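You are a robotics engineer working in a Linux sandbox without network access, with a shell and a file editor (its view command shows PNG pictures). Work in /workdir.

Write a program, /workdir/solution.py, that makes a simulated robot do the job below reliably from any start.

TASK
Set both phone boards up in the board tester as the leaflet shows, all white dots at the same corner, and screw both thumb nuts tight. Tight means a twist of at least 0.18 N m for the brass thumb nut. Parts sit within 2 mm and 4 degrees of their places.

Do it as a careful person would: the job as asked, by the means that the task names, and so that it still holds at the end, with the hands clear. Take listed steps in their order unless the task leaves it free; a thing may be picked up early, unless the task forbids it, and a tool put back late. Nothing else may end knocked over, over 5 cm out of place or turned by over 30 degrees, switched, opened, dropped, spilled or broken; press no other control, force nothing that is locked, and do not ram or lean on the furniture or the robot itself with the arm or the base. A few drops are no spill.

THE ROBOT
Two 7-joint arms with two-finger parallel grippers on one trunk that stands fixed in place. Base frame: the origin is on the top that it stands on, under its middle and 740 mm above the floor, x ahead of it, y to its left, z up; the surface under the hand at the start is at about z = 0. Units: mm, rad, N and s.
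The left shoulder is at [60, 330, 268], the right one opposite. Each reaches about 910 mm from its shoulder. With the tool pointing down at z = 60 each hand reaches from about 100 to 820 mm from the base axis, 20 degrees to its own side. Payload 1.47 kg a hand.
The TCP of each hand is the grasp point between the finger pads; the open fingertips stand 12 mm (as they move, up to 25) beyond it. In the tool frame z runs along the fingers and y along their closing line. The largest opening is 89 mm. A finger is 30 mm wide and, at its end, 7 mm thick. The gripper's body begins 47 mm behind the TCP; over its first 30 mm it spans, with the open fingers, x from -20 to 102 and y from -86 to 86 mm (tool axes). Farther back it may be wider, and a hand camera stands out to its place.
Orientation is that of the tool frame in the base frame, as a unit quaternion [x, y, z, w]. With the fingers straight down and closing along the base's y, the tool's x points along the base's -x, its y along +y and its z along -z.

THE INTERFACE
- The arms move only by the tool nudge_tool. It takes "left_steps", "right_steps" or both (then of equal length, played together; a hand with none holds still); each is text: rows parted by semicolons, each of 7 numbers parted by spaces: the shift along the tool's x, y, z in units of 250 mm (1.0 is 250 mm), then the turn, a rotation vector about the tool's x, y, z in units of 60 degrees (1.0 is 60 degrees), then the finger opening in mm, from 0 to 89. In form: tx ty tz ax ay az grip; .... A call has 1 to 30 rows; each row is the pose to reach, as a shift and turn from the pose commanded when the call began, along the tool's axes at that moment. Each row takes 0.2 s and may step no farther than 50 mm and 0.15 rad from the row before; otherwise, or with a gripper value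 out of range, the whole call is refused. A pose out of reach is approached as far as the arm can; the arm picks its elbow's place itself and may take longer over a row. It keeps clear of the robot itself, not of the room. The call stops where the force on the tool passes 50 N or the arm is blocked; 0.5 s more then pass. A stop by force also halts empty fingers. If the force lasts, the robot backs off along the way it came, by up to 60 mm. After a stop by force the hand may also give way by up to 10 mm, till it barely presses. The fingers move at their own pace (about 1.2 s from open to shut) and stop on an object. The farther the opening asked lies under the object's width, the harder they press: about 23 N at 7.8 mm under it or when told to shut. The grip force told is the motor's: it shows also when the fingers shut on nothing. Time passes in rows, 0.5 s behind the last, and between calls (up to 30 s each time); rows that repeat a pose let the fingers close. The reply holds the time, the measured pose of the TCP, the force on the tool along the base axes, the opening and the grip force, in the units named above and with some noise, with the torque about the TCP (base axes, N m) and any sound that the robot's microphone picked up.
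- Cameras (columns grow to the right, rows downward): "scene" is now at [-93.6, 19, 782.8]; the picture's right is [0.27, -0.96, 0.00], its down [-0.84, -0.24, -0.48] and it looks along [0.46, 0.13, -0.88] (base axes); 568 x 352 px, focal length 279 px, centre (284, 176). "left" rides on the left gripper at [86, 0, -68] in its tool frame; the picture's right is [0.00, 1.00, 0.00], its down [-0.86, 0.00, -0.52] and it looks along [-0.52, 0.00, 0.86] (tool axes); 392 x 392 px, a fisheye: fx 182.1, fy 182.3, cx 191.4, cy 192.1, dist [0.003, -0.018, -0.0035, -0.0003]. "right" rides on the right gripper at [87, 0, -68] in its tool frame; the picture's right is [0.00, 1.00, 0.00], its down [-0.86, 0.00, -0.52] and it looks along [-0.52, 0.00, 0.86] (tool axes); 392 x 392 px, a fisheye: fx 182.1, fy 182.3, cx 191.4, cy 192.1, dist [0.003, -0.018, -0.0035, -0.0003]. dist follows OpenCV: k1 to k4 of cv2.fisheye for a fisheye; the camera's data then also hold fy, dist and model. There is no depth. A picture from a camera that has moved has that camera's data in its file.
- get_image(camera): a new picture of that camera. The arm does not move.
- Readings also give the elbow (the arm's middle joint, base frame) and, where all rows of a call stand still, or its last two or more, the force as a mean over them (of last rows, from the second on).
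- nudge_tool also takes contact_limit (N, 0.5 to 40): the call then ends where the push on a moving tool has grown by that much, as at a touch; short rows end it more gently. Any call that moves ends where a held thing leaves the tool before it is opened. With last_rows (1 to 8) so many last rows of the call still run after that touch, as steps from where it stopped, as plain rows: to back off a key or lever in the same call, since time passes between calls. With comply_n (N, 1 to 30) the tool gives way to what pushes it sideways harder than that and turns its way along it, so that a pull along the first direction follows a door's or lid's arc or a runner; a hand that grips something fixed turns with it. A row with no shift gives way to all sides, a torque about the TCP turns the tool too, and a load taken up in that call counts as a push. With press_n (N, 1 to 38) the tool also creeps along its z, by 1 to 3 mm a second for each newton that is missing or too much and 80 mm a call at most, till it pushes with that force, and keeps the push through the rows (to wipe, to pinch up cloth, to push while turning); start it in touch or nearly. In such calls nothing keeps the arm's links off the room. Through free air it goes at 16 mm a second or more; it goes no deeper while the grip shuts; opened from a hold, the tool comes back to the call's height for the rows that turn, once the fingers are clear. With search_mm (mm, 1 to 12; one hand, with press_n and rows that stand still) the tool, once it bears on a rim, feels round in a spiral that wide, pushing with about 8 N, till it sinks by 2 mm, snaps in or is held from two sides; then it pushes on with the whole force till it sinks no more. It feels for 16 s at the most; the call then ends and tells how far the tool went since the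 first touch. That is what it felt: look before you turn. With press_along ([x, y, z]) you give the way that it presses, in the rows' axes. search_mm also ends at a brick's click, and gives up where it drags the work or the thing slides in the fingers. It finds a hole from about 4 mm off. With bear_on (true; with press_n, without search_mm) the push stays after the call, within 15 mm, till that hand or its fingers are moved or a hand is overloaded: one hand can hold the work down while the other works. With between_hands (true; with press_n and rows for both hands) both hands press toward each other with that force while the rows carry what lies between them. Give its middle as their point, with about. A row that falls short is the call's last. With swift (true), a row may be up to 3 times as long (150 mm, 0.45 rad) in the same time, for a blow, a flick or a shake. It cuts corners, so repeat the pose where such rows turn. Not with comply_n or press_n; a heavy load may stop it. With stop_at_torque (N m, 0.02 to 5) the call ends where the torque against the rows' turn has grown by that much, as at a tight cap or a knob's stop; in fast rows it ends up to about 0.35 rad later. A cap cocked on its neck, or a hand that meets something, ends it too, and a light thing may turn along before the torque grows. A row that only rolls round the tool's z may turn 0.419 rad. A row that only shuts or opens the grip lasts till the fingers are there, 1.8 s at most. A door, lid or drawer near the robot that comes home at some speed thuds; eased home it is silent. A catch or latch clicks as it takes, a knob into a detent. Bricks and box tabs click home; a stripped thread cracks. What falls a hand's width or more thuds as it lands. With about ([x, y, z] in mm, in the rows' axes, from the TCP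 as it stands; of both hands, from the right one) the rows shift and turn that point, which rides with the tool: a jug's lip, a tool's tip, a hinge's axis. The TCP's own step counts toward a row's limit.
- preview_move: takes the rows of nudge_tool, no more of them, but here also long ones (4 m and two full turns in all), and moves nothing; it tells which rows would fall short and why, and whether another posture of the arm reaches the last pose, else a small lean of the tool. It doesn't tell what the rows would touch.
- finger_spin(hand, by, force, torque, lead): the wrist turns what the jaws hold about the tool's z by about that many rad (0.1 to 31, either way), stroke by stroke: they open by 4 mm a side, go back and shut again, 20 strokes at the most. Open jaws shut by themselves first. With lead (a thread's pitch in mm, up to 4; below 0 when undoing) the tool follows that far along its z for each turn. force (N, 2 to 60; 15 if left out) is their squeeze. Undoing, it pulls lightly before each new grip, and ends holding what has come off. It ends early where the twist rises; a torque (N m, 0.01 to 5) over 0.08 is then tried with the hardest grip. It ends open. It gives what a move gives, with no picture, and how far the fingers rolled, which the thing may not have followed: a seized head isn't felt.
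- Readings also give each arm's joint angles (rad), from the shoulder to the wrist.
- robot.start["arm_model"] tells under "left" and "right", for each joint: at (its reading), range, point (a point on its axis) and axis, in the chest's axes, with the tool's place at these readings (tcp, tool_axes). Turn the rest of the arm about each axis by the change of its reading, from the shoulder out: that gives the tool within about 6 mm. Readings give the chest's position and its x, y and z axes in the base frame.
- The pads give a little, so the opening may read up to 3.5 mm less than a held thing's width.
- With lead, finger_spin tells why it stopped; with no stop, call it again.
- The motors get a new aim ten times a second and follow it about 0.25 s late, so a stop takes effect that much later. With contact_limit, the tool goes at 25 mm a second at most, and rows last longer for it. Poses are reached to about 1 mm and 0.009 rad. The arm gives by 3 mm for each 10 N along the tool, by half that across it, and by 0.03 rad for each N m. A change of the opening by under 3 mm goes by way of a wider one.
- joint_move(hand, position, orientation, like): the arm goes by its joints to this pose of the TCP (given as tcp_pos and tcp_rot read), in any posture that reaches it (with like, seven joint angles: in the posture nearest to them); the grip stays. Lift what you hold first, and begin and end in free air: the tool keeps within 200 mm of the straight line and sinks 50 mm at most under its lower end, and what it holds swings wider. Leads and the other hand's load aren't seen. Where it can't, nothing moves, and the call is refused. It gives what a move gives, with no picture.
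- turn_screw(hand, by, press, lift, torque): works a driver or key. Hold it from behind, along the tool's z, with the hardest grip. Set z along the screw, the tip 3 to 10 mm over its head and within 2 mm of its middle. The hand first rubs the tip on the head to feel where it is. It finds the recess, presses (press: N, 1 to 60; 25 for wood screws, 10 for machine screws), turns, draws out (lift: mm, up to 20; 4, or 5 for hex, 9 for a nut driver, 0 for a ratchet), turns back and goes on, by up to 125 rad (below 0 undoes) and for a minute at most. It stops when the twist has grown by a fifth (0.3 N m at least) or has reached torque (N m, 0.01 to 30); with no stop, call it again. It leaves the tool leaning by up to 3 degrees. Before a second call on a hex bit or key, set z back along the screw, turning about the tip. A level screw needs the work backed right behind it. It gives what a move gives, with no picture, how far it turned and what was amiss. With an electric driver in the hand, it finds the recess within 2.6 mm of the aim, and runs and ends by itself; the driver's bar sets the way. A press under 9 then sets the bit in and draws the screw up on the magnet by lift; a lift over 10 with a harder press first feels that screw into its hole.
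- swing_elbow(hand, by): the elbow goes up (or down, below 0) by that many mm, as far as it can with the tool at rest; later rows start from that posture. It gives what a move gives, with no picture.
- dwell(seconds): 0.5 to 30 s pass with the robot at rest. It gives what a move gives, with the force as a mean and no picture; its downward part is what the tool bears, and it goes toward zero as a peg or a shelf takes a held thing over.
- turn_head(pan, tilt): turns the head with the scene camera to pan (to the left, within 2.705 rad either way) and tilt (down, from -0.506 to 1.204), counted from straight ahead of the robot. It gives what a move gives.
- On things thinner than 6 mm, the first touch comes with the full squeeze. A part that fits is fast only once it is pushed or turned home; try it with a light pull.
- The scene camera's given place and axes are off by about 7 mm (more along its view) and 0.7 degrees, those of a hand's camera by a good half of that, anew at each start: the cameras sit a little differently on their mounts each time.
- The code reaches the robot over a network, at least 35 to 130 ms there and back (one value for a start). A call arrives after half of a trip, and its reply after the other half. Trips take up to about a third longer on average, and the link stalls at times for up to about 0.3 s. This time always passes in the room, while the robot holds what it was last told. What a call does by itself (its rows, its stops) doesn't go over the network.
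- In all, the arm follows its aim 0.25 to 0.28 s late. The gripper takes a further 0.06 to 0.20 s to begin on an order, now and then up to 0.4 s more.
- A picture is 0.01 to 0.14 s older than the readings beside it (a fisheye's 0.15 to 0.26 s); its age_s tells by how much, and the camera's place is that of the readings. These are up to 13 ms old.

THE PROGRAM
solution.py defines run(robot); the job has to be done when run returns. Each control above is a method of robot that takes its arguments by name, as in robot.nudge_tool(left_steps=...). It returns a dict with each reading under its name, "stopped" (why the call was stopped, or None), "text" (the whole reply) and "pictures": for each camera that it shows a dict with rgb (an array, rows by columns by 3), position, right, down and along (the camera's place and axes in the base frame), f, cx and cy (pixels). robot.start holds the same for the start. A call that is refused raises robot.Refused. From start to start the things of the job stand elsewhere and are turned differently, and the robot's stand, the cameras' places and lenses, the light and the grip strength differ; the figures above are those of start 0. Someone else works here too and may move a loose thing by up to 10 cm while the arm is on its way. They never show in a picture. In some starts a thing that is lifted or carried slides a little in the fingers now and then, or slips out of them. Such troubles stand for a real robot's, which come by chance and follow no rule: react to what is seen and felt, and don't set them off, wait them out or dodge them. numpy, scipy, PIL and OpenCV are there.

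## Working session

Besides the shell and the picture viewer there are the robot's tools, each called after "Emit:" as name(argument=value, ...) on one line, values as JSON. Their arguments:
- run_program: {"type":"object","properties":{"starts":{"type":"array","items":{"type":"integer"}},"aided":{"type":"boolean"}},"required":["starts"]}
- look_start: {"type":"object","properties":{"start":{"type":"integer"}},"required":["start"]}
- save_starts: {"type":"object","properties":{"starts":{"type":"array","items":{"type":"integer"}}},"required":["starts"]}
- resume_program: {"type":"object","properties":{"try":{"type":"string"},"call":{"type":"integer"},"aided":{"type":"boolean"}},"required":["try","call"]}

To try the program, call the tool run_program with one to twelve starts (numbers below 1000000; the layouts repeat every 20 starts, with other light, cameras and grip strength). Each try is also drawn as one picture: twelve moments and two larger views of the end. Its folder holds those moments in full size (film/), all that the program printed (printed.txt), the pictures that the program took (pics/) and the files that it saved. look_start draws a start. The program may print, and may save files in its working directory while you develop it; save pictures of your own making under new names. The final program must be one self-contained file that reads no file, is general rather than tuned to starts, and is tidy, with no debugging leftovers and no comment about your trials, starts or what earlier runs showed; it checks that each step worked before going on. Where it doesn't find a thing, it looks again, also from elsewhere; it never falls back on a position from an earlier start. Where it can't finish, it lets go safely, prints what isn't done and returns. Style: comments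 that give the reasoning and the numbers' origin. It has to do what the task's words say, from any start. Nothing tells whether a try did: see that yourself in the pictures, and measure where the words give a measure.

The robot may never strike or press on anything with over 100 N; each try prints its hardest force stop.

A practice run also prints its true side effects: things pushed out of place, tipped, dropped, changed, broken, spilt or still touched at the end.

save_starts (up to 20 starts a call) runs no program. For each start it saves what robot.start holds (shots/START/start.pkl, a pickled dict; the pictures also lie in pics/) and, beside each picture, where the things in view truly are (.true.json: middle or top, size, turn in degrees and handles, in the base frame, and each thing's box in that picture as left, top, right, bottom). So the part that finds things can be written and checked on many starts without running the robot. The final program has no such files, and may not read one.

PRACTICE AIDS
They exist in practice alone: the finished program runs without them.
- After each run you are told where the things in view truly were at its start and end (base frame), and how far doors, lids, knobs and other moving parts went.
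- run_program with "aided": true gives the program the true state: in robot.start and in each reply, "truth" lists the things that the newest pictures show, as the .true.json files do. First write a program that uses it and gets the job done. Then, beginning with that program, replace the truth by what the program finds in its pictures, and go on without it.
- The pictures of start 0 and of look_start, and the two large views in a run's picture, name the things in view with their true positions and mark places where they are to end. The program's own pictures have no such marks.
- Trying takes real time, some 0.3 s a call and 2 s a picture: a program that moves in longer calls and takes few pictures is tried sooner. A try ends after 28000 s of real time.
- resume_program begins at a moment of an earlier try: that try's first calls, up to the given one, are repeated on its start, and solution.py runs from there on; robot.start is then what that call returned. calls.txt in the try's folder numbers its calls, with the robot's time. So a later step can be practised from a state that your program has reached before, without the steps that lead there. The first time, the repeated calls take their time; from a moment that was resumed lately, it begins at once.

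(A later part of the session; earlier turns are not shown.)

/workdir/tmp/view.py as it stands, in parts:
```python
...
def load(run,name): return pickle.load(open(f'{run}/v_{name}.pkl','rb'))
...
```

```bash
cd /workdir && cat src/c_arm.py && cat src/dev.py
```

```text
# ---------------------------------------------------------------------------- moving

OPEN = 89.0
HOVER = 100.0   # with the TCP this high, fingertips and load pass 10 mm over the posts
TOUCH = 4.0     # N; well over the force reading's noise, and harmless to a bare board
THREAD_PITCH = 1.0      # of the M6 posts
TIGHT = 0.3             # N m; the 0.18 asked for, with a wide margin
ENOUGH = 0.22           # N m; a weak grip (17 N) slips on the knurl at about 0.25


def line(start, end, turn=None, stride=40.0, swing=0.12):
    """Tool poses from start to end, a stride and a swing apart at most. These stay a fifth
    under a row's limits. The yaw changes by turn, or else the short way round."""
    (yaw, lean), (end_yaw, end_lean) = yaw_and_lean(start), yaw_and_lean(end)
    turn = wrap(end_yaw - yaw) if turn is None else turn
    shift = end[:3, 3] - start[:3, 3]
    count = int(max(norm(shift) / stride, np.hypot(turn, norm(end_lean - lean)) / swing)) + 1
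    return [tool_pose(start[:3, 3] + shift * s, yaw + turn * s, lean + (end_lean - lean) * s)
            for s in np.arange(1, count + 1) / count]


class Arm:
    """One arm with its hand and camera. Every move starts from the measured pose."""

    def __init__(self, robot, side):
        self.robot, self.side = robot, side
        self.sign = 1 if side == "left" else -1
        self.shoulder = np.array([60.0, 330.0 * self.sign])
        self.reply = robot.start
        self.opening = OPEN
        self.mount = inv(self.tool) @ camera_pose(robot.start["pictures"][side])
        self.correction = np.eye(4)
        self.calibrated = False
        self.leaflet = None
        self.barred = []        # poses that it could not get down to

    def reading(self, name):
        return self.reply[f"{self.side}_{name}"]

    @property
    def tool(self):
        turn = Rotation.from_quat(self.reading("tcp_rot")).as_rotvec()
        return pose(self.reading("tcp_pos"), turn)

    @property
    def gap(self):
        return self.reading("finger_gap")

    def view(self, picture):
        return View(picture, self.mount, self.correction, self.gap)

    def look(self):
        self.play([self.tool])      # a picture is up to 0.26 s old: let the arm come to rest
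        return self.view(self.robot.get_image(camera=self.side)["pictures"][self.side])

    def rows(self, poses):
        """The poses as rows, their rotation vectors running on past half a circle."""
        rows, turn = [], np.zeros(3)
        for item in poses:
            step = inv(self.tool) @ item
            short = turn_of(step)
            around = short * (1 - 2 * np.pi / (norm(short) + 1e-9))
            turn = around if norm(turn) > 2 and short @ turn < 0 else short
            values = (*step[:3, 3] / 250, *turn / rad(60), self.opening)
            rows.append(" ".join(f"{value:.6f}" for value in values))
        return {f"{self.side}_steps": ";".join(rows)}

    def play(self, poses, **options):
        """Run through the poses; returns why the robot stopped early, or None. Twenty rows
        a call keep each call's turn under half a circle."""
        for first in range(0, len(poses), 20):
            batch = poses[first:first + 20]
            self.reply = self.robot.nudge_tool(**self.rows(batch), **options)
            if self.reply["stopped"]:
                return self.reply["stopped"]
            if not close(self.tool, batch[-1], 9, 0.028):
                return "it fell short"
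        return None

    def move(self, poses):
        reason = self.play(poses)
        if reason:
            raise Setback(f"the {self.side} arm stopped: {reason}")

    def grip(self, opening):
        self.opening = float(np.clip(opening, 0, OPEN))
        self.play([self.tool])

    def holds(self, width):
        """The pads give, so the opening may read up to 3.5 mm under the thing's width."""
        return -4.5 < self.gap - width < 2.5 and self.reading("finger_force") > 5

    def rise(self, z=HOVER):
        """Straight up. A call also ends where something leaves the fingers, so it is repeated."""
        for _ in range(3):
            if self.tool[2, 3] < z - 3:
                self.play(line(self.tool, at_height(self.tool, z), stride=15.0))
        if self.tool[2, 3] < z - 10:
            raise Setback(f"the {self.side} hand does not come up")

    def feel(self, end, limit=TOUCH):
        """Creep to a pose and tell whether something was touched. At 1.5 mm a row the stop's
        delay of 0.25 s adds 2 mm, which the arm's give turns into 6 N."""
        return bool(self.play(line(self.tool, end, stride=1.5), contact_limit=limit))

    def steer(self, end):
        """One step toward a pose. The joints stick and then jump by almost a millimetre, so
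        it takes out only part of the sideways miss, and none of a small one."""
        shift = end[:3, 3] - self.tool[:3, 3]
        turn = turn_of(end @ inv(self.tool))
        shift[:2] *= 0.6 if norm(shift[:2]) > 0.3 else 0
        turn *= 0.6 * (np.abs(turn) > 0.004)
        aim = pose(self.tool[:3, 3] + shift, turn) @ pose(turn=turn_of(self.tool))
        return self.play(line(self.tool, aim, stride=2.0), contact_limit=2 * TOUCH)

    def reaches(self, poses):
        return "every row is in reach" in self.robot.preview_move(**self.rows(poses))["text"]

    def move_joints(self, end, like):
        """Go to a pose in the posture nearest to these joint angles. The tool may sink by
        50 mm on the way."""
        self.reply = self.robot.joint_move(
            hand=self.side, position=end[:3, 3].tolist(), like=like,
            orientation=Rotation.from_rotvec(turn_of(end)).as_quat().tolist())

    def make_way(self, end):
        """Make sure that the arm can get down to a pose. Near its own foot it folds up and
        the elbow has to swing out sideways; to the inner side (third joint over 0) it meets
        the trunk, and only a move by the joints brings it across."""
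        here, angles = self.tool, list(self.reading("joint angles"))
        if self.reaches(line(here, end, stride=20)):
            return
        if norm(here[:2, 3] - self.shoulder) < 260 and angles[2] > 0:
            angles[2] = angles[4] = -1.0
            self.rise(here[2, 3] + 50)
            self.move_joints(self.tool, angles)
            self.move(line(self.tool, here, stride=15))
            if self.reaches(line(self.tool, end, stride=20)):
                return
        self.barred.append(end)
        raise Setback(f"the {self.side} arm cannot get down there")

    def approach(self, end, over=0.0, fall=9.0):
        """Come down till so far over a pose, or till something is met; the last steps are of
        3 mm, since joints that keep moving one way jump least."""
        self.make_way(end)
        end = shifted(end, over * UP)
        if not self.play(line(self.tool, shifted(end, fall * UP), stride=5.0), contact_limit=TOUCH):
            for height in np.arange(fall - 3, -1, -3):
                if self.steer(shifted(end, height * UP)):
                    break

    def settle(self, end, within):
        """Get within so many mm of a pose, as far as a few more steps can."""
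        for _ in range(6):
            if close(self.tool, end, within, 0.012) or self.steer(end):
                break

    def press(self, search=0):
        """Press down lightly, for 2 s or till feeling round so many mm has found a hole."""
        rows = self.rows([self.tool] * (2 if search else 10))
        down = (self.tool[:3, :3].T @ -UP).tolist()
        self.reply = self.robot.nudge_tool(**rows, press_n=8, press_along=down,
                                           **({"search_mm": search} if search else {}))

    def spin(self, by, torque):
        """Turn the nut between the fingers, for a minute at most, and tell whether the twist
        rose to this torque."""
        self.reply = self.robot.finger_spin(hand=self.side, by=by, torque=torque,
                                            lead=THREAD_PITCH * np.sign(by))
        self.opening = self.gap
        return "rose to the torque" in self.reply["text"]

    def clearance(self, tool):
        """The room between the hand and the leaflet, which is too light to be felt."""
        x, y, z = apply(inv(self.leaflet) @ tool, HAND).T
        in_front = (LEAFLET_SLOPE * z - x).min() / np.hypot(1, LEAFLET_SLOPE)
        # Its ends are found less well than its foot: 30 mm are added there.
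        return max(in_front, y.min() - LEAFLET_HALF - 30, -y.max() - LEAFLET_HALF - 30,
                   z.min() - LEAFLET_TOP)

    def lift_elbow(self):
        """The elbow sinks as the wrist is turned to and fro, from 560 till near 370 the
        shoulder is at the end of its range; it does not come up again by itself."""
        if self.reading("elbow")[2] < 440 and abs(self.twist(self.tool)) < 2:
            self.reply = self.robot.swing_elbow(hand=self.side, by=120)

    def bearing(self, tool):
        return np.arctan2(*(tool[:2, 3] - self.shoulder)[::-1])

    def twist(self, tool):
        """About what the last joint reads at this pose; it ends at 175 degrees either way."""
        return wrap(yaw_and_lean(tool)[0] - self.bearing(tool))

    def route(self, end):
        """Up, across and down to a pose, high enough to clear the leaflet and turning the way
        that the wrist allows. Returns the legs as (from, to, turn), or None if out of reach."""
        start = self.tool
        short = wrap(yaw_and_lean(end)[0] - yaw_and_lean(start)[0])
        wrist = (self.sign * self.reading("joint angles")[6]
                 - wrap(self.bearing(end) - self.bearing(start)))
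        for turn in sorted((short, short - 2 * np.pi * np.sign(short)),
                           key=lambda turn: abs(wrist + turn)):
            if abs(wrist + turn) > rad(240):    # more than the elbow could make up for
                continue
            for z in np.arange(HOVER, 330, 20):
                up, over = (at_height(item, max(z, item[2, 3])) for item in (start, end))
                if all(self.clearance(item) > 20 for item in line(up, over, turn)):
                    break
            legs = [(start, up, None), (up, over, turn), (over, end, None)]
            if self.reaches([item for leg in legs for item in line(*leg, stride=150, swing=0.6)]):
                return legs
        return None

    def travel(self, end):
        legs = self.route(end)
        if legs is None:
            raise Setback(f"the {self.side} arm cannot get there")
        self.move([item for leg in legs for item in line(*leg, stride=30)])

    @property
    def wound(self):
        """Passing through a straight shoulder or wrist can leave the third or the fifth joint
        half a turn round, and much of the bench is then out of reach."""
        return np.abs(self.reading("joint angles"))[[2, 4]].max() > 2.2

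    def park(self):
        """Go out of the other arm's way, and unwind there, well over the leaflet's top."""
        rest = tool_pose((300, 480 * self.sign, LEAFLET_TOP + 55), -np.pi / 2 * self.sign)
        if apart(self.tool, rest) > 30:
            if self.route(rest):
                self.travel(rest)
            else:
                self.rise(rest[2, 3])
                self.play(line(self.tool, rest))
        if self.wound or apart(self.tool, rest) > 30:
            self.move_joints(rest, self.robot.start[f"{self.side}_joint angles"])
            if self.wound or apart(self.tool, rest) > 30:
                raise Setback(f"the {self.side} arm does not get out of the way")

# ---- dev hooks
import pickle, time, os, traceback
np.set_printoptions(precision=2, suppress=True, linewidth=170)
DEV = dict(n=0, truth={}, t=0.0, t0=time.time(), robot=None)
def desc(T): return '[%.2f %.2f %.2f] yaw %.2f tilt %.1f' % (*T[:3, 3], np.degrees(yaw_of(T)), np.degrees(tilt_of(T)))
def tdesc(T):
    y, l = yaw_and_lean(T)
    return '[%.1f %.1f %.1f] yaw %.1f lean %s' % (*T[:3, 3], np.degrees(y), np.degrees(l[:2]).round(1))
def log(*a): print('%6.1f' % DEV['t'], *a, flush=True)
class Spy:
    def __init__(s, r): s.r = r; s.start = r.start; s.Refused = r.Refused; s.calls = 0
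    def __getattr__(s, name):
        f = getattr(s.r, name)
        def g(**kw):
            rep = f(**kw); s.calls += 1
            DEV['t'] = rep.get('t', DEV['t'])
            if name == 'get_image' and rep.get('truth'): DEV['truth'] = rep['truth']
            if name == 'swing_elbow':
                h = kw['hand']; log('#%d' % s.calls, 'ELBOW', rep[h + '_elbow'], rep[h + '_tcp_pos'], rep[h + '_joint angles'], rep['stopped'])
            elif name in ('finger_spin', 'joint_move'):
                log('#%d' % s.calls, name, kw, '\n      ' + ' | '.join(l for l in rep['text'].split('\n') if not l.startswith(('chest', 'head', 'right' if kw['hand'] == 'left' else 'left'))))
            elif name == 'nudge_tool':
                extra = [l for l in rep['text'].split('\n') if not l.startswith(('chest', 'head', 'right', 'left', 't:', 'stops so far'))]
                if extra and not (len(extra) == 1 and 'changed by as much' in extra[0]): log('#%d' % s.calls, 'TEXT', extra)
            elif name == 'preview_move' and 'every row' not in rep['text']:
                log('   preview:', rep['text'][:230].replace('\n', ' '))
            return rep
        return g
_look = Arm.look
def look(self):
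    v = _look(self); DEV['n'] += 1; v.n = DEV['n']
    pickle.dump(dict(pic=v.lens, mount=self.mount, correction=self.correction, gap=self.gap, truth=DEV['truth']), open('v_%03d.pkl' % v.n, 'wb'))
    log('#%d' % self.robot.calls, 'look', v.n, self.side, tdesc(v.tool), 'j7 %.0f' % np.degrees(self.reading('joint angles')[6]), 'elbow z %.0f' % self.reading('elbow')[2], 'WOUND' if self.wound else '')
    return v
Arm.look = look
_feel = Arm.feel
def feel(self, end, *a, **k):
    start = self.tool; r = _feel(self, end, *a, **k)
    log('#%d' % self.robot.calls, '  feel from', start[:3, 3] - end[:3, 3], 'TOUCH' if r else 'free', 'miss', self.tool[:3, 3] - end[:3, 3], 'rot', np.degrees(turn_of(self.tool @ inv(end))), 'z %.1f' % self.tool[2, 3], 'F', self.reading('wrist_force'), 'gap', self.gap)
    return r
Arm.feel = feel
_approach = Arm.approach
def approach(self, end, over=0.0, **k):
    c = self.robot.calls; _approach(self, end, over, **k); end = shifted(end, over * UP)
    log('#%d' % self.robot.calls, '  approach in %d calls' % (self.robot.calls - c), 'miss', self.tool[:3, 3] - end[:3, 3], 'rot', np.degrees(turn_of(self.tool @ inv(end))))
Arm.approach = approach
_grip = Arm.grip
def grip(self, o):
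    _grip(self, o); log('  grip %.1f' % o, 'gap', self.gap, 'force', self.reading('finger_force'), 'F', self.reading('wrist_force'), 'z %.1f' % self.tool[2, 3])
Arm.grip = grip
def truth_of(shape, near):
    c = [t for t in DEV['truth'] or [] if shape.name in t['name']]
    if not c: return ''
    t = min(c, key=lambda t: norm(np.array(t['centre'][:2]) - near[:2, 3]))
    return 'TRUE %s yaw %s tilt %s z %s' % (t['centre'][:2], t['yaw'], t['tilt'], t['foot_top_z'])
_depth = [0]
def logged(name):
    f = globals()[name]
    def g(*a, **k):
        _depth[0] += 1
        try: r = f(*a, **k)
        finally: _depth[0] -= 1
        if _depth[0] == 0:
            sh = a[1] if isinstance(a[1], Shape) else NUT
            if isinstance(r, Fit):
                log('  ', name, sh.name + ('(u)' if sh in (*UNDERSIDE.values(), NUT_ON_HEAD) else ''), desc(r.where), 'q %.2f n %d' % (r.quality, r.count), truth_of(sh, r.where), ('corr %s %s' % (r.correction[:3, 3], np.degrees(turn_of(r.correction)))) if k.get('calibrate') else '')
            elif name == 'spot':
                log('  ', name, sh.name, ['%.2f %s' % (sc, w[:2, 3]) for sc, w in r])
            elif name == 'fit_nut':
                log('  ', name, desc(r[0]), 'axis', r[0][:3, 2], 'misfit %.4f' % r[1], truth_of(NUT, r[0]))
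        return r
    globals()[name] = g
for _n in ('fit_edges', 'measure', 'spot', 'fit_nut', 'measure_held'):
    if _n in globals(): logged(_n)
_press = Arm.press
def press(self, search=0):
    s = self.tool; _press(self, search); log('#%d' % self.robot.calls, '  press', search, 'went', self.tool[:3, 3] - s[:3, 3], 'F', self.reading('wrist_force'))
Arm.press = press
_settle = Arm.settle
def settle(self, end, *a):
    c = self.robot.calls; _settle(self, end, *a)
    log('  settle in %d calls' % (self.robot.calls - c), 'miss', self.tool[:3, 3] - end[:3, 3])
Arm.settle = settle
def _wrap_load(name):
    f = getattr(Load, name)
    def g(self, view):
        h = self.held; r = f(self, view); T = view.tool @ self.held
        if name == 'follow': log('SLIDE', self.shape.name, desc(inv(h) @ self.held), 'q %.2f' % r.quality)
        log('  ', name, 'held says', desc(T), 'bias', (self.seen[:3, 3] - self.held[:3, 3]), truth_of(self.shape, T)); return r
    setattr(Load, name, g)
_wrap_load('note'); _wrap_load('follow')
_inspect = Job.inspect
_best_fit = best_fit
def best_fit(view, shape, starts, spread):
    _depth[0] += 1; f = _best_fit(view, shape, starts, spread); _depth[0] -= 1
    if _depth[0] == 0: log('   best_fit', shape.name, desc(f.where), 'q %.2f' % f.quality)
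    return f
def inspect(self, shape):
    view, stack = _inspect(self, shape); seat = stack @ pose(shape.seat * UP)
    if shape is not NUT:
        _depth[0] += 1; f = fit_edges([view], shape, seat, FLAT if shape in BOARDS else ANY_HEIGHT); _depth[0] -= 1
        log('OFF', shape.name, desc(inv(seat) @ f.where), 'q %.2f' % f.quality, 'dot %.2f' % dot_contrast(view, shape, f.where) if shape.dot else '', truth_of(shape, seat))
    return view, stack
Job.inspect = inspect
def traced(name):
    f = getattr(Job, name)
    def g(self, *a, **k):
        log('>>', name, *[x.name if isinstance(x, Shape) else x if np.ndim(x) == 0 and not isinstance(x, (View, list, Arm)) else '' for x in a if not isinstance(x, list)])
        r = f(self, *a, **k)
        if name in ('press_home', 'sits', 'fetch_nut'): log('<<', name, r)
        if name == 'inspect_nut': log('<< nut height %.2f' % r[0], truth_of(NUT, r[1]))
        return r
    setattr(Job, name, g)
for _n in ('survey', 'calibrate', 'take', 'put_back', 'hand_over', 'second_look', 'recover', 'press_home', 'sits', 'fetch_nut', 'put_nut', 'inspect_nut', 'reach_for_nut'): traced(_n)
_setback = Setback.__init__
def setback(self, *a): _setback(self, *a); log('SETBACK', *a)
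Setback.__init__ = setback
_run = run
def run(robot):
    spy = Spy(robot)
    try: (experiment if 'experiment' in globals() else _run)(spy)
    except Exception: print(traceback.format_exc())
    log('END real %.0f s, calls %d, looks %d' % (time.time() - DEV['t0'], spy.calls, DEV['n']))
    print((' ' * 399 + '.') * 7)
```

```bash
cd /workdir && cat src/b_vision.py
```

```text
# ---------------------------------------------------------------------------- pictures
# Pictures are balanced so that the table mat has this colour; grey things then come out
# neutral whatever the light and the camera's cast.
MAT = np.array([107.5, 152.4, 127.5])
# Per colour: share of red, share of green, spread of those, range of brightness (mat = 1).
COLOURS = {
    "mat": (0.277, 0.393, 0.022, 0.3, 2.0),
    "wood": (0.425, 0.338, 0.026, 0.3, 2.5),
    "grey": (0.333, 0.333, 0.025, 0.8, 9.0),
    "black": (0.325, 0.328, 0.030, 0.2, 0.85),
    "orange": (0.560, 0.310, 0.045, 0.4, 2.5),
    "red": (0.690, 0.170, 0.075, 0.3, 2.5),
    "blue": (0.190, 0.270, 0.070, 0.3, 2.0),
    "green": (0.260, 0.440, 0.050, 0.25, 1.4),
    "bare green": (0.215, 0.462, 0.040, 0.25, 0.9),
    "copper": (0.450, 0.310, 0.035, 0.7, 3.0),
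    "brass": (0.500, 0.390, 0.050, 0.15, 3.0),
}


def likeness(image, colour):
    """From 0 to 1: how much each pixel of a balanced image looks like that colour."""
    red, green, spread, darkest, brightest = COLOURS[colour]
    total = image.sum(-1) + 1e-3
    off = np.hypot(image[..., 0] / total - red, image[..., 1] / total - green) / spread
    bright = total / MAT.sum()
    gate = np.clip(np.minimum(bright / darkest - 1, 1 - bright / brightest) * 5 + 0.5, 0, 1)
    return (gate / (1 + (off / 1.5) ** 4)).astype(np.float32)


def balanced(rgb):
    """The white gripper body, always at the picture's foot, gives a first balance that is
    good enough to pick out the mat; the mat then sets colour and brightness."""
    image = rgb.astype(np.float32)
    rows, columns = image.shape[:2]
    body = image[int(0.86 * rows):int(0.94 * rows), int(0.4 * columns):int(0.6 * columns)]
    rough = image / np.median(body.reshape(-1, 3), axis=0)
    red, green, blue = np.moveaxis(rough, -1, 0)
    mat = (green > 1.2 * red) & (green > 1.07 * blue) & (green < 1.4 * blue) & (green > 0.25)
    if mat.sum() < 500:
        return (rough * 225).astype(np.float32)
    return (image / np.median(image[mat], axis=0) * MAT).astype(np.float32)


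def camera_pose(picture):
    axes = np.array([picture["right"], picture["down"], picture["along"]]).T
    return pose(picture["position"], Rotation.from_matrix(axes).as_rotvec())


class View:
    """A hand camera's picture with what is needed to measure in it."""

    def __init__(self, picture, mount, correction, opening):
        self.lens = picture
        self.image = balanced(picture["rgb"])
        self.given = camera_pose(picture)
        self.tool = self.given @ inv(mount)
        self.opening = opening
        self.correct(correction)

    def correct(self, correction):
        """Set the camera's true pose, and mask what the hand itself hides."""
        self.camera = self.given @ correction
        rows, columns = self.image.shape[:2]
        v, u = np.mgrid[:rows, :columns]
        # The image circle ends 195 px from the centre, the gripper's body begins 115 px
        # below it.
        u, v = (u - self.lens["cx"]) / self.lens["f"], (v - self.lens["cy"]) / self.lens["f"]
        self.free = ((np.hypot(u, v) < 1.02) & (v < 0.6)).astype(np.uint8)
        for side in (1, -1):
            self.hide(apply(self.tool, finger_corners(self.opening, side)))

    def hide(self, corners):
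        hull = cv2.convexHull(np.round(self.project(corners)).astype(np.int32))
        cv2.fillConvexPoly(self.free, hull, 0)
        cv2.polylines(self.free, [hull], True, 0, 4)

    def project(self, points, camera=None):
        """Pixels of points in the base frame, by OpenCV's fisheye model."""
        camera = self.camera if camera is None else camera
        local = (points - camera[:3, 3]) @ camera[:3, :3]
        radius = np.hypot(local[..., 0], local[..., 1]) + 1e-9
        angle = np.minimum(np.arctan2(radius, local[..., 2]), 1.5)
        bent = angle * np.polyval([*self.lens["dist"][::-1], 1], angle ** 2) / radius
        return np.stack([self.lens["cx"] + self.lens["f"] * bent * local[..., 0],
                         self.lens["cy"] + self.lens["fy"] * bent * local[..., 1]], -1)

    def shows(self, pixels):
        return map_coordinates(self.free, [pixels[..., 1], pixels[..., 0]], order=0) > 0

    def colours(self, pixels):
        where = [pixels[..., 1], pixels[..., 0]]
        return np.stack([map_coordinates(self.image[..., c], where, order=1, mode="nearest")
                         for c in range(3)], -1)

    def plan(self, area, z, grain, frame=pose()):
        """A frame's plane at height z as a map (rows along y, columns along x): each cell's
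        place, its colour, and whether the picture shows it."""
        x, y = np.meshgrid(np.arange(area[0], area[1], grain), np.arange(area[2], area[3], grain))
        places = apply(frame, np.stack([x, y, np.full(x.shape, float(z))], -1))
        pixels = self.project(places).astype(np.float32)
        image = cv2.remap(self.image, pixels, None, cv2.INTER_LINEAR)
        return places, image, cv2.remap(self.free, pixels, None, cv2.INTER_NEAREST) > 0


# ---------------------------------------------------------------------------- finding

def stencil(polygon, yaw, reach, grain):
    """A turned polygon as a mask of 2 * reach + 1 cells a side."""
    mask = np.zeros((2 * reach + 1, 2 * reach + 1), np.uint8)
    corners = (polygon @ level((0, 0, 0), yaw)[:2, :2].T / grain + reach) * 16
    cv2.fillPoly(mask, [np.round(corners).astype(np.int32)], 1, shift=4)
    return mask


def mean_under(field, mask):
    return cv2.filter2D(field, -1, mask.astype(np.float32) / max(mask.sum(), 1),
                        borderType=cv2.BORDER_CONSTANT)


def template_score(fields, shape, yaw, grain):
    """For each cell, how well the shape fits there at this yaw: the share of its face in the
    right colours, less that of a border (3 to 9 mm out, clear of the blur) in them."""
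    reach = int((norm(shape.outline, axis=1).max() + 13) / grain) + 1
    face = stencil(shape.outline, yaw, reach, grain)
    away = cv2.distanceTransform(1 - face, cv2.DIST_L2, 3) * grain
    border = (away > 3) & (away <= 9)
    regions = {}
    for colour, polygon in shape.patches:
        patch = stencil(polygon, yaw, reach, grain)
        face = face * (1 - patch)
        if colour:
            regions[colour] = regions.get(colour, 0) | patch
    regions[shape.colour] = face
    shares = [mean_under(fields[colour], mask).clip(0) for colour, mask in regions.items()]
    # The ground may well share one colour with a board, but not all of them.
    spill = np.min([mean_under(fields[colour], border) for colour in regions], axis=0)
    return np.prod(shares, axis=0) ** (1 / min(len(shares), 2)) - len(shares) * spill


def colour_fields(shape, image, seen):
    """The likeness of a map to each of the shape's colours. The mat is kept out of the signal
    board's green. What is hidden counts a little: a part may lie half behind a finger."""
    names = {shape.colour} | {colour for colour, _ in shape.patches if colour}
    other = 1 - likeness(image, "mat")
    return {name: np.where(seen, likeness(image, name) * other, np.float32(0.3)) for name in names}


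def colour_score(view, shape, where):
    """The template's score at just this pose."""
    _, image, seen = view.plan((-100, 101, -100, 101), shape.top, 2.0, where)
    return template_score(colour_fields(shape, image, seen), shape, 0, 2.0)[50, 50]


def spot(view, shape, area, z, allowed):
    """Search a view for a shape whose top lies near height z. Returns (score, pose) for the
    best few places; allowed(places) tells where the shape may be."""
    grain = 2.0 if area[1] - area[0] < 300 or shape.width < 30 else 3.0
    places, image, seen = view.plan(area, z, grain)
    fields = colour_fields(shape, image, seen)
    length = norm(shape.outline, axis=1).max()
    step = rad(4 if length > 50 else 7.5)
    yaws = [0.0] if shape is NUT else np.arange(0, np.pi if length > 50 else 2 * np.pi, step)
    best, best_yaw = np.zeros(seen.shape), np.zeros(seen.shape)
    for yaw in yaws:
        score = template_score(fields, shape, yaw, grain)
        best_yaw[score > best] = yaw
        best = np.maximum(best, score)
    best *= allowed(places) & seen
    found = []
    while len(found) < 4 and best.max() > 0.1:
        cell = np.unravel_index(np.argmax(best), best.shape)
        found.append((float(best[cell]), level(places[cell] - shape.top * UP, best_yaw[cell])))
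        best[norm(places - places[cell], axis=2) < 1.5 * length] = 0
    return found


def dot_contrast(view, shape, where):
    """How much brighter the dot's place is than its surround (0 if hidden). The base's bare
    metal may shine as bright as its dot, so there the lettering on the dot's side counts too."""
    def brightness(points):
        pixels = view.project(apply(where, [(x, y, shape.top) for x, y in points]))
        return view.colours(pixels).min(-1).mean() if view.shows(pixels).all() else np.nan

    pairs = [(disc(*shape.dot, 5.2, 8), disc(*shape.dot, 1.5, 8))]
    if shape is BASE:
        pairs.append([[(x, y) for x in range(-35, 36, 2) for y in rows]
                      for rows in ([-37], [-32, -41.5])])
    return np.nansum([1 - brightness(dark) / (brightness(light) + 1e-3) for dark, light in pairs])


def find_leaflet(view):
    """(score, pose) of the middle of the leaflet's foot, x pointing into the leaflet: a
    straight edge with mat before it, paper behind it and mat again past its ends."""
    grain = 4.0
    places, image, seen = view.plan((300, 800, -500, 750), 0, grain)
    mat, paper = likeness(image, "mat") * seen, likeness(image, "grey") * seen
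    reach = int((LEAFLET_HALF + 60) / grain)
    best = (0.0, None)
    for yaw in rad(np.arange(-24, 25, 1.5)):
        def mean(field, *limits):
            return mean_under(field, stencil(box(*limits), yaw, reach, grain))
        half = LEAFLET_HALF
        score = (mean(paper, 2, 16, -half, half) - mean(paper, -16, -2, -half, half)
                 - mean(mat, 2, 100, -half, half)
                 - 0.25 * mean(paper, 2, 16, half, half + 40)
                 - 0.25 * mean(paper, 2, 16, -half - 40, -half))
        cell = np.unravel_index(np.argmax(score), score.shape)
        if score[cell] > best[0]:
            best = (float(score[cell]), level(places[cell], yaw))
    return best


# ---------------------------------------------------------------------------- measuring

def find_edges(view, shape, where, reach):
    """Look for each of the shape's edges within reach pixels of where it is expected.
    Returns the model points that should show, where each was seen, the direction in which
    that tells something, and whether a clear edge was there."""
    points, depth = shape.edges[:, :3], shape.edges[:, 5]
    normals = np.c_[shape.edges[:, 3:5], np.zeros(len(points))]
    eye = apply(inv(where), view.camera[:3, 3]) - points
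    side = depth * (eye * normals).sum(1) / eye[:, 2]   # the side face's width as seen
    usable = (side < 0.4) | (side > 5)      # a narrow glimpse of it blurs into the edge
    pixels = view.project(apply(where, points))
    along = view.project(apply(where, points + 0.1 * np.cross(UP, normals))) - pixels
    across = along[:, ::-1] * (1, -1) / (norm(along, axis=1)[:, None] + 1e-9)
    offsets = np.arange(-reach - 2, reach + 2.01, 0.25)
    lines = pixels[:, None] + across[:, None] * offsets[:, None]
    usable &= view.shows(pixels)
    colours = view.colours(lines)
    slope = norm(gaussian_filter1d(colours, 2.0, axis=1, order=1), axis=2) * 4 * view.shows(lines)
    peak = np.zeros(slope.shape, bool)
    peak[:, 1:-1] = (slope[:, 1:-1] >= slope[:, :-2]) & (slope[:, 1:-1] > slope[:, 2:])
    merit = slope * peak * np.exp(-0.5 * (offsets / reach) ** 2) * (np.abs(offsets) <= reach)
    # A neighbour's edge may be the stronger one; it lacks the shape's colour 2 px to one side.
    own = likeness(colours, shape.colour)
    own = np.maximum(np.roll(own, 8, axis=1), np.roll(own, -8, axis=1))
    best = np.clip(np.argmax(merit * (0.3 + own), axis=1), 1, len(offsets) - 2)
    before, top, after = (slope[np.arange(len(best)), best + k] for k in (-1, 0, 1))
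    offset = offsets[best] + 0.125 * (before - after) / np.minimum(before - 2 * top + after, -1e-6)
    clear = merit.max(1) > 7    # the pictures' grain gives slopes of about 3 a pixel
    seen = pixels + across * np.clip(offset, -reach, reach)[:, None]
    return points[usable], seen[usable], across[usable], clear[usable]


@dataclass
class Fit:
    where: np.ndarray
    quality: float          # share of the expected edge points seen within 0.7 px
    count: int              # number of those points
    correction: np.ndarray  # further correction of the camera's pose

    @property
    def good(self):
        return self.quality > 0.6 and self.count > 20


# How far a fit may leave its starting pose, as standard deviations of x, y, z and the turns.
FLAT = (30, 30, 0.01, 1e-4, 1e-4, 0.5)
ANY_HEIGHT = (30, 30, 10, 1e-4, 1e-4, 0.5)
ANY_POSE = (30, 30, 10, 0.2, 0.2, 0.5)
UNMOVED = (2, 2, 2, 1e-4, 1e-4, 0.03)   # keeps a thing from sliding along edges with hidden ends
# The camera sees a held thing at 45 degrees and cannot well tell its height from its x. Only
# its weight pulls on it, so what has changed since the grasp is put down to its height.
JUST_TAKEN = (3, 1, 1, 0.01, 0.005, 0.01)
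IN_HAND = (1e-3, 0.5, 5, 1e-4, 0.002, 1e-4)
# The task puts the hand cameras' mounting error at a good half of 7 mm and 0.7 degrees.
MOUNT_SPREAD = (4, 4, 4, 0.01, 0.01, 0.01)


def fit_edges(views, shape, start, spread, reaches=(4, 2.5, 1.5, 1.5), calibrate=False):
    """Move the shape (and, to calibrate, the camera on its mount) till its edges lie on
    those in the views."""
    spread = np.array([*spread, *(MOUNT_SPREAD if calibrate else ())], float)
    if shape.name == NUT.name:
        spread[5] = 1e-4    # a round thing's turn does not show
    cameras = [view.camera for view in views]

    def unpack(x):
        x = x * spread
        return start @ pose(x[:3], x[3:6]), pose(x[6:9], x[9:]) if calibrate else np.eye(4)

    def misses(x):
        where, correction = unpack(x)
        return np.concatenate([
            ((view.project(apply(where, points), camera @ correction) - seen) * across).sum(1)
            for view, camera, (points, seen, across, _) in zip(views, cameras, edges)])

    x = np.zeros(len(spread))
    for reach in reaches:
        where, correction = unpack(x)
        edges = []
        for view, camera in zip(views, cameras):
            view.camera = camera @ correction
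            edges.append(find_edges(view, shape, where, reach))
            view.camera = camera
        clear = np.concatenate([item[3] for item in edges])
        if clear.sum() < 8:
            return Fit(start, 0.0, 0, np.eye(4))
        # Neighbouring points err alike, so the prior counts as if a point were good to 0.6 px.
        x = least_squares(lambda x: np.r_[misses(x)[clear], 0.6 * x], x, x_scale="jac",
                          loss="cauchy", f_scale=reach / 3.5, max_nfev=15).x
    hits = clear & (np.abs(misses(x)) < 0.7)
    where, correction = unpack(x)
    return Fit(where, float(hits.mean()), int(hits.sum()), correction)


def best_fit(views, shape, starts, spread):
    return max((fit_edges(views, shape, start, spread, (4, 2.5, 1.5)) for start in starts),
               key=lambda fit: fit.quality * (fit.count > 20))


def camera_shift(views, shape, near):
    """A first guess at how far the camera sits from its given place, and the pose of a thing
    that lies on the mat: each view has the thing displaced by just that much."""
    x, y, z = near[:3, 3]
    places = []
    for view in views:
        found = spot(view, shape, (x - 130, x + 130, y - 130, y + 130), z + shape.top,
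                     lambda _: True)
        rough = level((found[0][1] if found else near)[:3, 3], yaw_of(near))
        starts = [rough @ pose(step) for step in np.vstack([np.eye(3), -np.eye(3)]) * 4]
        places.append(best_fit([view], shape, starts, ANY_HEIGHT).where[:3, 3])
    terms = np.vstack([np.c_[np.eye(3, 2), -view.camera[:3, :3]] for view in views])
    best = least_squares(lambda guess: terms @ guess - np.concatenate(places), [x, y, 0, 0, 0],
                         loss="soft_l1").x
    return pose(best[2:]), level((*best[:2], 0), yaw_of(near))


def turned_to_dot(views, shape, fit, spread):
    """The fit or its half turn, whichever has the dot in its place. A dot stands out by 0.3
    at least, and a bare corner by under 0.05."""
    if not shape.dot:
        return fit
    options = (fit.where, fit.where @ level((0, 0, 0), np.pi))
    contrasts = [dot_contrast(views[0], shape, option) for option in options]
    if max(contrasts) - max(min(contrasts), 0) < 0.15:
        return Fit(fit.where, 0.0, 0, np.eye(4))
    return fit_edges(views, shape, options[np.argmax(contrasts)], spread, (2, 1.5))


def measure(views, shape, rough):
    """The best fit near a rough pose: lying flat if that fits, else leaning on something."""
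    starts = [level(apply(rough, (x, 0, 0)), yaw_of(rough)) for x in (0, -3, 3)]
    flat = turned_to_dot(views, shape, best_fit(views, shape, starts, ANY_HEIGHT), ANY_HEIGHT)
    if flat.quality > 0.93 or shape is BASE:
        return flat
    starts = [flat.where @ pose(turn=(x, y, 0)) for x in (-0.25, 0, 0.25) for y in (-0.2, 0, 0.2)]
    leaning = best_fit(views, shape, [rough, *starts], ANY_POSE)
    leaning = turned_to_dot(views, shape, leaning, ANY_POSE)
    return leaning if leaning.quality > flat.quality + 0.05 else flat


def believable(view, shape, fit):
    """Edges fit by chance here and there, but not with the right colours between them (true
    fits score 0.38 and more, false ones under 0.2), nor at a height where things can lie."""
    return (fit.good and -25 < fit.where[2, 3] < 70 and tilt_of(fit.where) < rad(65)
            and colour_score(view, shape, fit.where) > 0.3)


def nut_patch(view, near):
    """The pixels round a nut near this point, with how surely each shows brass and how
    surely the bore. Lit or shaded, brass has a blue share under 0.16; wood has 0.25."""
    share = view.image / (view.image.sum(-1, keepdims=True) + 1e-3)
    brass = np.clip((0.23 - share[..., 2]) / 0.07, 0, 1) * (share[..., 1] > 0.34) * view.free
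    size = 15 * view.lens["f"] / norm(view.camera[:3, 3] - near)
    bright = view.image.mean(-1)
    kernel = cv2.getStructuringElement(cv2.MORPH_ELLIPSE, (int(0.6 * size) | 1,) * 2)
    dip = 1 - bright / (cv2.morphologyEx(bright, cv2.MORPH_CLOSE, kernel) + 1)
    grid = np.mgrid[:brass.shape[0], :brass.shape[1]][::-1].reshape(2, -1).T
    middle = view.project(near)
    for _ in range(4):      # slide onto the middle of the brass
        close = grid[norm(grid - middle, axis=1) < 1.2 * size]
        weight = brass[close[:, 1], close[:, 0]] + 1e-6
        middle = weight @ close / weight.sum() if len(close) else middle
    pixels = grid[(norm(grid - middle, axis=1) < 1.3 * size) & (grid.sum(1) % 2 == 0)]
    pixels = pixels[view.shows(pixels)]
    brass, dip = (field[pixels[:, 1], pixels[:, 0]] for field in (brass, dip))
    return middle, pixels, brass, brass * np.clip(3 * dip - 0.4, 0, 1)


def fit_nut(views, near):
    """A nut's pose however it lies, from its silhouette and its bore in a few views.
    Returns the pose and the mean squared misfit."""
    ways = disc(0, 0, 1, 24)
    rim = np.c_[ways, np.zeros(24)]
    head = np.vstack([rim * NUT_RADIUS + z * UP for z in (HUB_HEIGHT, NUT_HEIGHT)])
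    hub = np.vstack([rim * HUB_RADIUS + z * UP for z in (0, HUB_HEIGHT)])
    patches = [nut_patch(view, near) for view in views]
    if min(len(patch[1]) for patch in patches) < 50:
        return level(near, 0), 1.0
    centre = least_squares(lambda point: np.concatenate(
        [view.project(point) - patch[0] for view, patch in zip(views, patches)]), near).x
    reaches = [patch[1] @ ways.T for patch in patches]

    def placed(x, axis):
        return (pose(centre + x[:3], turn_between(UP, axis)) @ pose(turn=(*x[3:], 0))
                @ pose(-9.7 * UP))     # the middle of its bulk is 9.7 above its foot

    def misfit(x, axis):
        where = placed(x, axis)
        rows = []
        for view, reach, (_, _, brass, dark) in zip(views, reaches, patches):
            def inside(points):
                limits = (view.project(apply(where, points)) @ ways.T).max(0)
                return 0.5 - 0.5 * np.tanh((reach - limits).max(1))
            from_above = apply(inv(where), view.camera[:3, 3])[2] > HEAD_MIDDLE
            rows += [np.maximum(inside(head), inside(hub)) - brass,
                     inside(rim * BORE_RADIUS + NUT_HEIGHT * from_above * UP) - dark]
        return np.concatenate(rows)

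    axes = [-UP] + [np.array([*(way * np.sin(tilt)), np.cos(tilt)])
                    for tilt in rad((30, 60, 90, 120)) for way in disc(0, 0, 1, 12)]
    axes.sort(key=lambda axis: norm(misfit(np.zeros(5), axis)))
    results = [(least_squares(misfit, np.zeros(5), args=(axis,), x_scale=(1, 1, 1, 0.1, 0.1),
                              max_nfev=15), axis) for axis in [UP] + axes[:5]]
    best, axis = min(results, key=lambda item: item[0].cost)
    return placed(best.x, axis), float(np.mean(best.fun ** 2))
```

```bash
cd /workdir && ls shots/57 shots/57/pics; cat tmp/lib.py tmp/sv.py tmp/s2.sh; ls runs | tail -12; grep -n "fit_nut\|SETBACK\|Trying\|Not fin\|>> fetch\|>> take\|put_back" runs/025_start57/printed.txt | cut -c1-220 | head -70
```

```text
shots/57:
pics
start.pkl

shots/57/pics:
000_left.json
000_left.png
000_left.true.json
000_right.json
000_right.png
000_right.true.json
000_scene.json
000_scene.png
000_scene.true.json
import pickle, json, sys, time, glob
exec(open('/workdir/src/a_head.py').read()+open('/workdir/src/b_vision.py').read())
np.set_printoptions(precision=2,suppress=True,linewidth=170)
L=json.load(open('/workdir/tmp/layouts.json'))
MOUNT=np.eye(4); MOUNT[:3,:3]=np.array([[0,1,0],[-0.8567,0,-0.5157],[-0.5157,0,0.8567]]).T; MOUNT[:3,3]=[86,0,-68]
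def mont(ims, cols):
    ims=list(ims); rows=[]
    while len(ims)%cols: ims.append(np.zeros_like(ims[0]))
    for i in range(0,len(ims),cols): rows.append(np.hstack(ims[i:i+cols]))
    return np.vstack(rows)
def desc(T): return '[%.2f %.2f %.2f] yaw %.2f tilt %.1f'%(*T[:3,3],np.degrees(yaw_of(T)),np.degrees(tilt_of(T)))
def loadv(run,n):
    d=pickle.load(open(glob.glob(f'/workdir/runs/{run}*/v_{n:03d}.pkl')[0],'rb'))
    v=View(d['pic'],d['mount'],d['correction'],d['gap']); v.truth=d.get('truth'); return v
def crop(v,c=None,half=100,size=640):
    c=np.array([191,170.]) if c is None else v.project(np.array(c,float))
    s=size/2/half; M=np.array([[s,0,size/2-c[0]*s],[0,s,size/2-c[1]*s]])
    return cv2.warpAffine(v.lens['rgb'][...,::-1].copy(),M,(size,size),flags=cv2.INTER_CUBIC)
from lib import *
# sv.py run half n1 n2 ...
run=sys.argv[1]; half=int(sys.argv[2]); ns=[int(a) for a in sys.argv[3:]]
size=640 if len(ns)<=6 else 480
cv2.imwrite('/workdir/tmp/a.png',mont([crop(loadv(run,n),None,half,size) for n in ns],min(len(ns),3 if len(ns)<=6 else 4)))
#!/bin/sh
# troubles only
for d in runs/$1*; do echo "== $d"; grep -E "SETBACK|END|Traceback|Error|Not finished|Both boards|Trying again: (no loose|the .* was not found)|>> (survey|put_back|hand_over)|<< press_home False|joint_move|SLIDE.* -?[1-9][0-9]*\.[0-9]+\] " $d/printed.txt | sed -E 's/\{.hand.: //; s/stopped in row.*\): //; s/; the commanded.*//' | cut -c1-${2:-120}; done
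022_start36
023_start0
024_start32
024_start33
024_start38
024_start39
024_start56
025_start34
025_start40
025_start42
025_start46
025_start57
27:  35.7 >> take locating plate   9.0
59:  83.4 >> take signal board   8.0
111: 157.5 >> take pin plate   9.0
145: 206.4 >> take logic board   8.0
193: 265.4 >> take pressure plate   11.0
219: 304.7 >> fetch_nut
225: 311.8    fit_nut [388.86 -145.06 5.93] yaw 5.08 tilt 55.6 axis [-0.06 -0.82  0.56] misfit 0.0132 TRUE [388.0, -151.0] yaw 118.0 tilt 50 z [-6.0, 29.0]
228: 311.8 SETBACK no hand can get there
232: 319.0    fit_nut [398.29 -81.84 6.44] yaw 29.19 tilt 61.5 axis [ 0.88 -0.03  0.48] misfit 0.0200 TRUE [405.0, -82.0] yaw -87.0 tilt 55 z [-6.0, 29.0]
235: 325.7 >> take thumb nut   3.5
244: 343.6 >> put_back
250: 358.6 >> fetch_nut
254: 365.6    fit_nut [303.91 -187.56 17.59] yaw 0.50 tilt 167.5 axis [-0.2   0.08 -0.98] misfit 0.0171 TRUE [302.0, -187.0] yaw -96.0 tilt 0 z [0.0, 15.0]
258: 367.9 >> take thumb nut   6.5
286: 475.8 >> fetch_nut
292: 483.9    fit_nut [388.62 -145.43 3.91] yaw -6.39 tilt 55.9 axis [-0.13 -0.82  0.56] misfit 0.0178 TRUE [388.0, -152.0] yaw 118.0 tilt 50 z [-6.0, 29.0]
295: 483.9 SETBACK no hand can get there
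308: 511.9    fit_nut [388.83 -145.14 5.27] yaw 1.77 tilt 55.2 axis [-0.06 -0.82  0.57] misfit 0.0109 TRUE [388.0, -152.0] yaw 118.0 tilt 50 z [-6.0, 29.0]
311: 511.9 SETBACK no hand can get there
324: 538.6    fit_nut [387.93 -145.09 3.79] yaw -2.53 tilt 58.1 axis [-0.05 -0.85  0.53] misfit 0.0181 TRUE [388.0, -152.0] yaw 118.0 tilt 50 z [-6.0, 29.0]
327: 538.6 SETBACK no hand can get there
328:Trying again: no loose thumb nut was found within reach
332: 541.9 >> fetch_nut
340: 547.6    fit_nut [388.43 -145.23 3.72] yaw -4.94 tilt 56.7 axis [-0.1  -0.83  0.55] misfit 0.0191 TRUE [388.0, -152.0] yaw 118.0 tilt 50 z [-6.0, 29.0]
343: 547.6 SETBACK no hand can get there
356: 575.9    fit_nut [388.21 -145.02 5.83] yaw 2.86 tilt 55.5 axis [-0.03 -0.82  0.57] misfit 0.0133 TRUE [388.0, -152.0] yaw 118.0 tilt 50 z [-6.0, 29.0]
359: 575.9 SETBACK no hand can get there
372: 602.7    fit_nut [387.97 -144.83 4.28] yaw -1.93 tilt 59.1 axis [-0.04 -0.86  0.51] misfit 0.0172 TRUE [388.0, -152.0] yaw 118.0 tilt 50 z [-6.0, 29.0]
375: 602.7 SETBACK no hand can get there
376:Trying again: no loose thumb nut was found within reach
380: 605.8 >> fetch_nut
388: 611.6    fit_nut [388.90 -145.01 4.51] yaw -5.83 tilt 57.1 axis [-0.12 -0.83  0.54] misfit 0.0207 TRUE [388.0, -152.0] yaw 118.0 tilt 50 z [-6.0, 29.0]
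391: 611.6 SETBACK no hand can get there
404: 640.2    fit_nut [387.97 -145.04 4.52] yaw 3.92 tilt 54.3 axis [-0.01 -0.81  0.58] misfit 0.0103 TRUE [388.0, -152.0] yaw 118.0 tilt 50 z [-6.0, 29.0]
407: 640.2 SETBACK no hand can get there
420: 667.1    fit_nut [387.83 -145.07 4.23] yaw -1.94 tilt 57.5 axis [-0.04 -0.84  0.54] misfit 0.0202 TRUE [388.0, -152.0] yaw 118.0 tilt 50 z [-6.0, 29.0]
423: 667.1 SETBACK no hand can get there
424:Not finished, as too many attempts failed, the last as no loose thumb nut was found within reach. Not done: 2 of the thumb nuts may not be tight.
```

```bash
cd /workdir && cat shots/57/pics/*scene*.true.json | python3 -c "
import json,sys
d=json.load(sys.stdin)
d=d if isinstance(d,list) else d.get('things',d)
for t in d: print({k:v for k,v in t.items() if k not in ('box',)})
"
```

```text
{'name': 'tester base', 'centre': [336.0, 132.0, 29.0], 'size': [150.0, 90.0, 58.0], 'yaw': -118.0, 'tilt': 0, 'foot_top_z': [0.0, 58.0]}
{'name': 'locating plate', 'centre': [287.0, 378.0, 22.0], 'size': [120.0, 52.0, 9.0], 'yaw': -97.0, 'tilt': 0, 'foot_top_z': [17.0, 26.0]}
{'name': 'signal board', 'centre': [362.0, -43.0, 19.0], 'size': [62.0, 26.0, 3.0], 'yaw': -95.0, 'tilt': 0, 'foot_top_z': [17.0, 20.0]}
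{'name': 'pin plate', 'centre': [372.0, 368.0, 22.0], 'size': [120.0, 44.0, 9.0], 'yaw': -97.0, 'tilt': 0, 'foot_top_z': [17.0, 26.0]}
{'name': 'logic board', 'centre': [290.0, -36.0, 19.0], 'size': [62.0, 26.0, 3.0], 'yaw': -95.0, 'tilt': 0, 'foot_top_z': [17.0, 20.0]}
{'name': 'pressure plate', 'centre': [203.0, 388.0, 21.0], 'size': [120.0, 40.0, 8.0], 'yaw': -97.0, 'tilt': 0, 'foot_top_z': [17.0, 25.0]}
{'name': 'brass thumb nut', 'centre': [388.0, -151.0, 12.0], 'size': [26.0, 26.0, 15.0], 'yaw': 118.0, 'tilt': 50, 'foot_top_z': [-6.0, 29.0]}
{'name': 'brass thumb nut', 'centre': [405.0, -82.0, 12.0], 'size': [26.0, 26.0, 15.0], 'yaw': -87.0, 'tilt': 55, 'foot_top_z': [-6.0, 29.0]}
{'name': 'board rest', 'centre': [324.0, -68.0, 9.0], 'size': [140.0, 150.0, 17.0], 'yaw': -95.0, 'tilt': 0, 'foot_top_z': [0.0, 17.0]}
{'name': 'board tester leaflet', 'centre': [559.0, 51.0, 133.0], 'size': [420.0, 193.0, 265.0], 'yaw': -95.0, 'tilt': 0, 'foot_top_z': [0.0, 265.0]}
{'name': 'insulating tape', 'centre': [610.0, -350.0, 10.0], 'size': [62.0, 62.0, 19.0], 'yaw': -90.0, 'tilt': 0, 'foot_top_z': [0.0, 19.0]}
{'name': 'plate rest', 'centre': [287.0, 378.0, 9.0], 'size': [150.0, 250.0, 17.0], 'yaw': -97.0, 'tilt': 0, 'foot_top_z': [0.0, 17.0]}
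```

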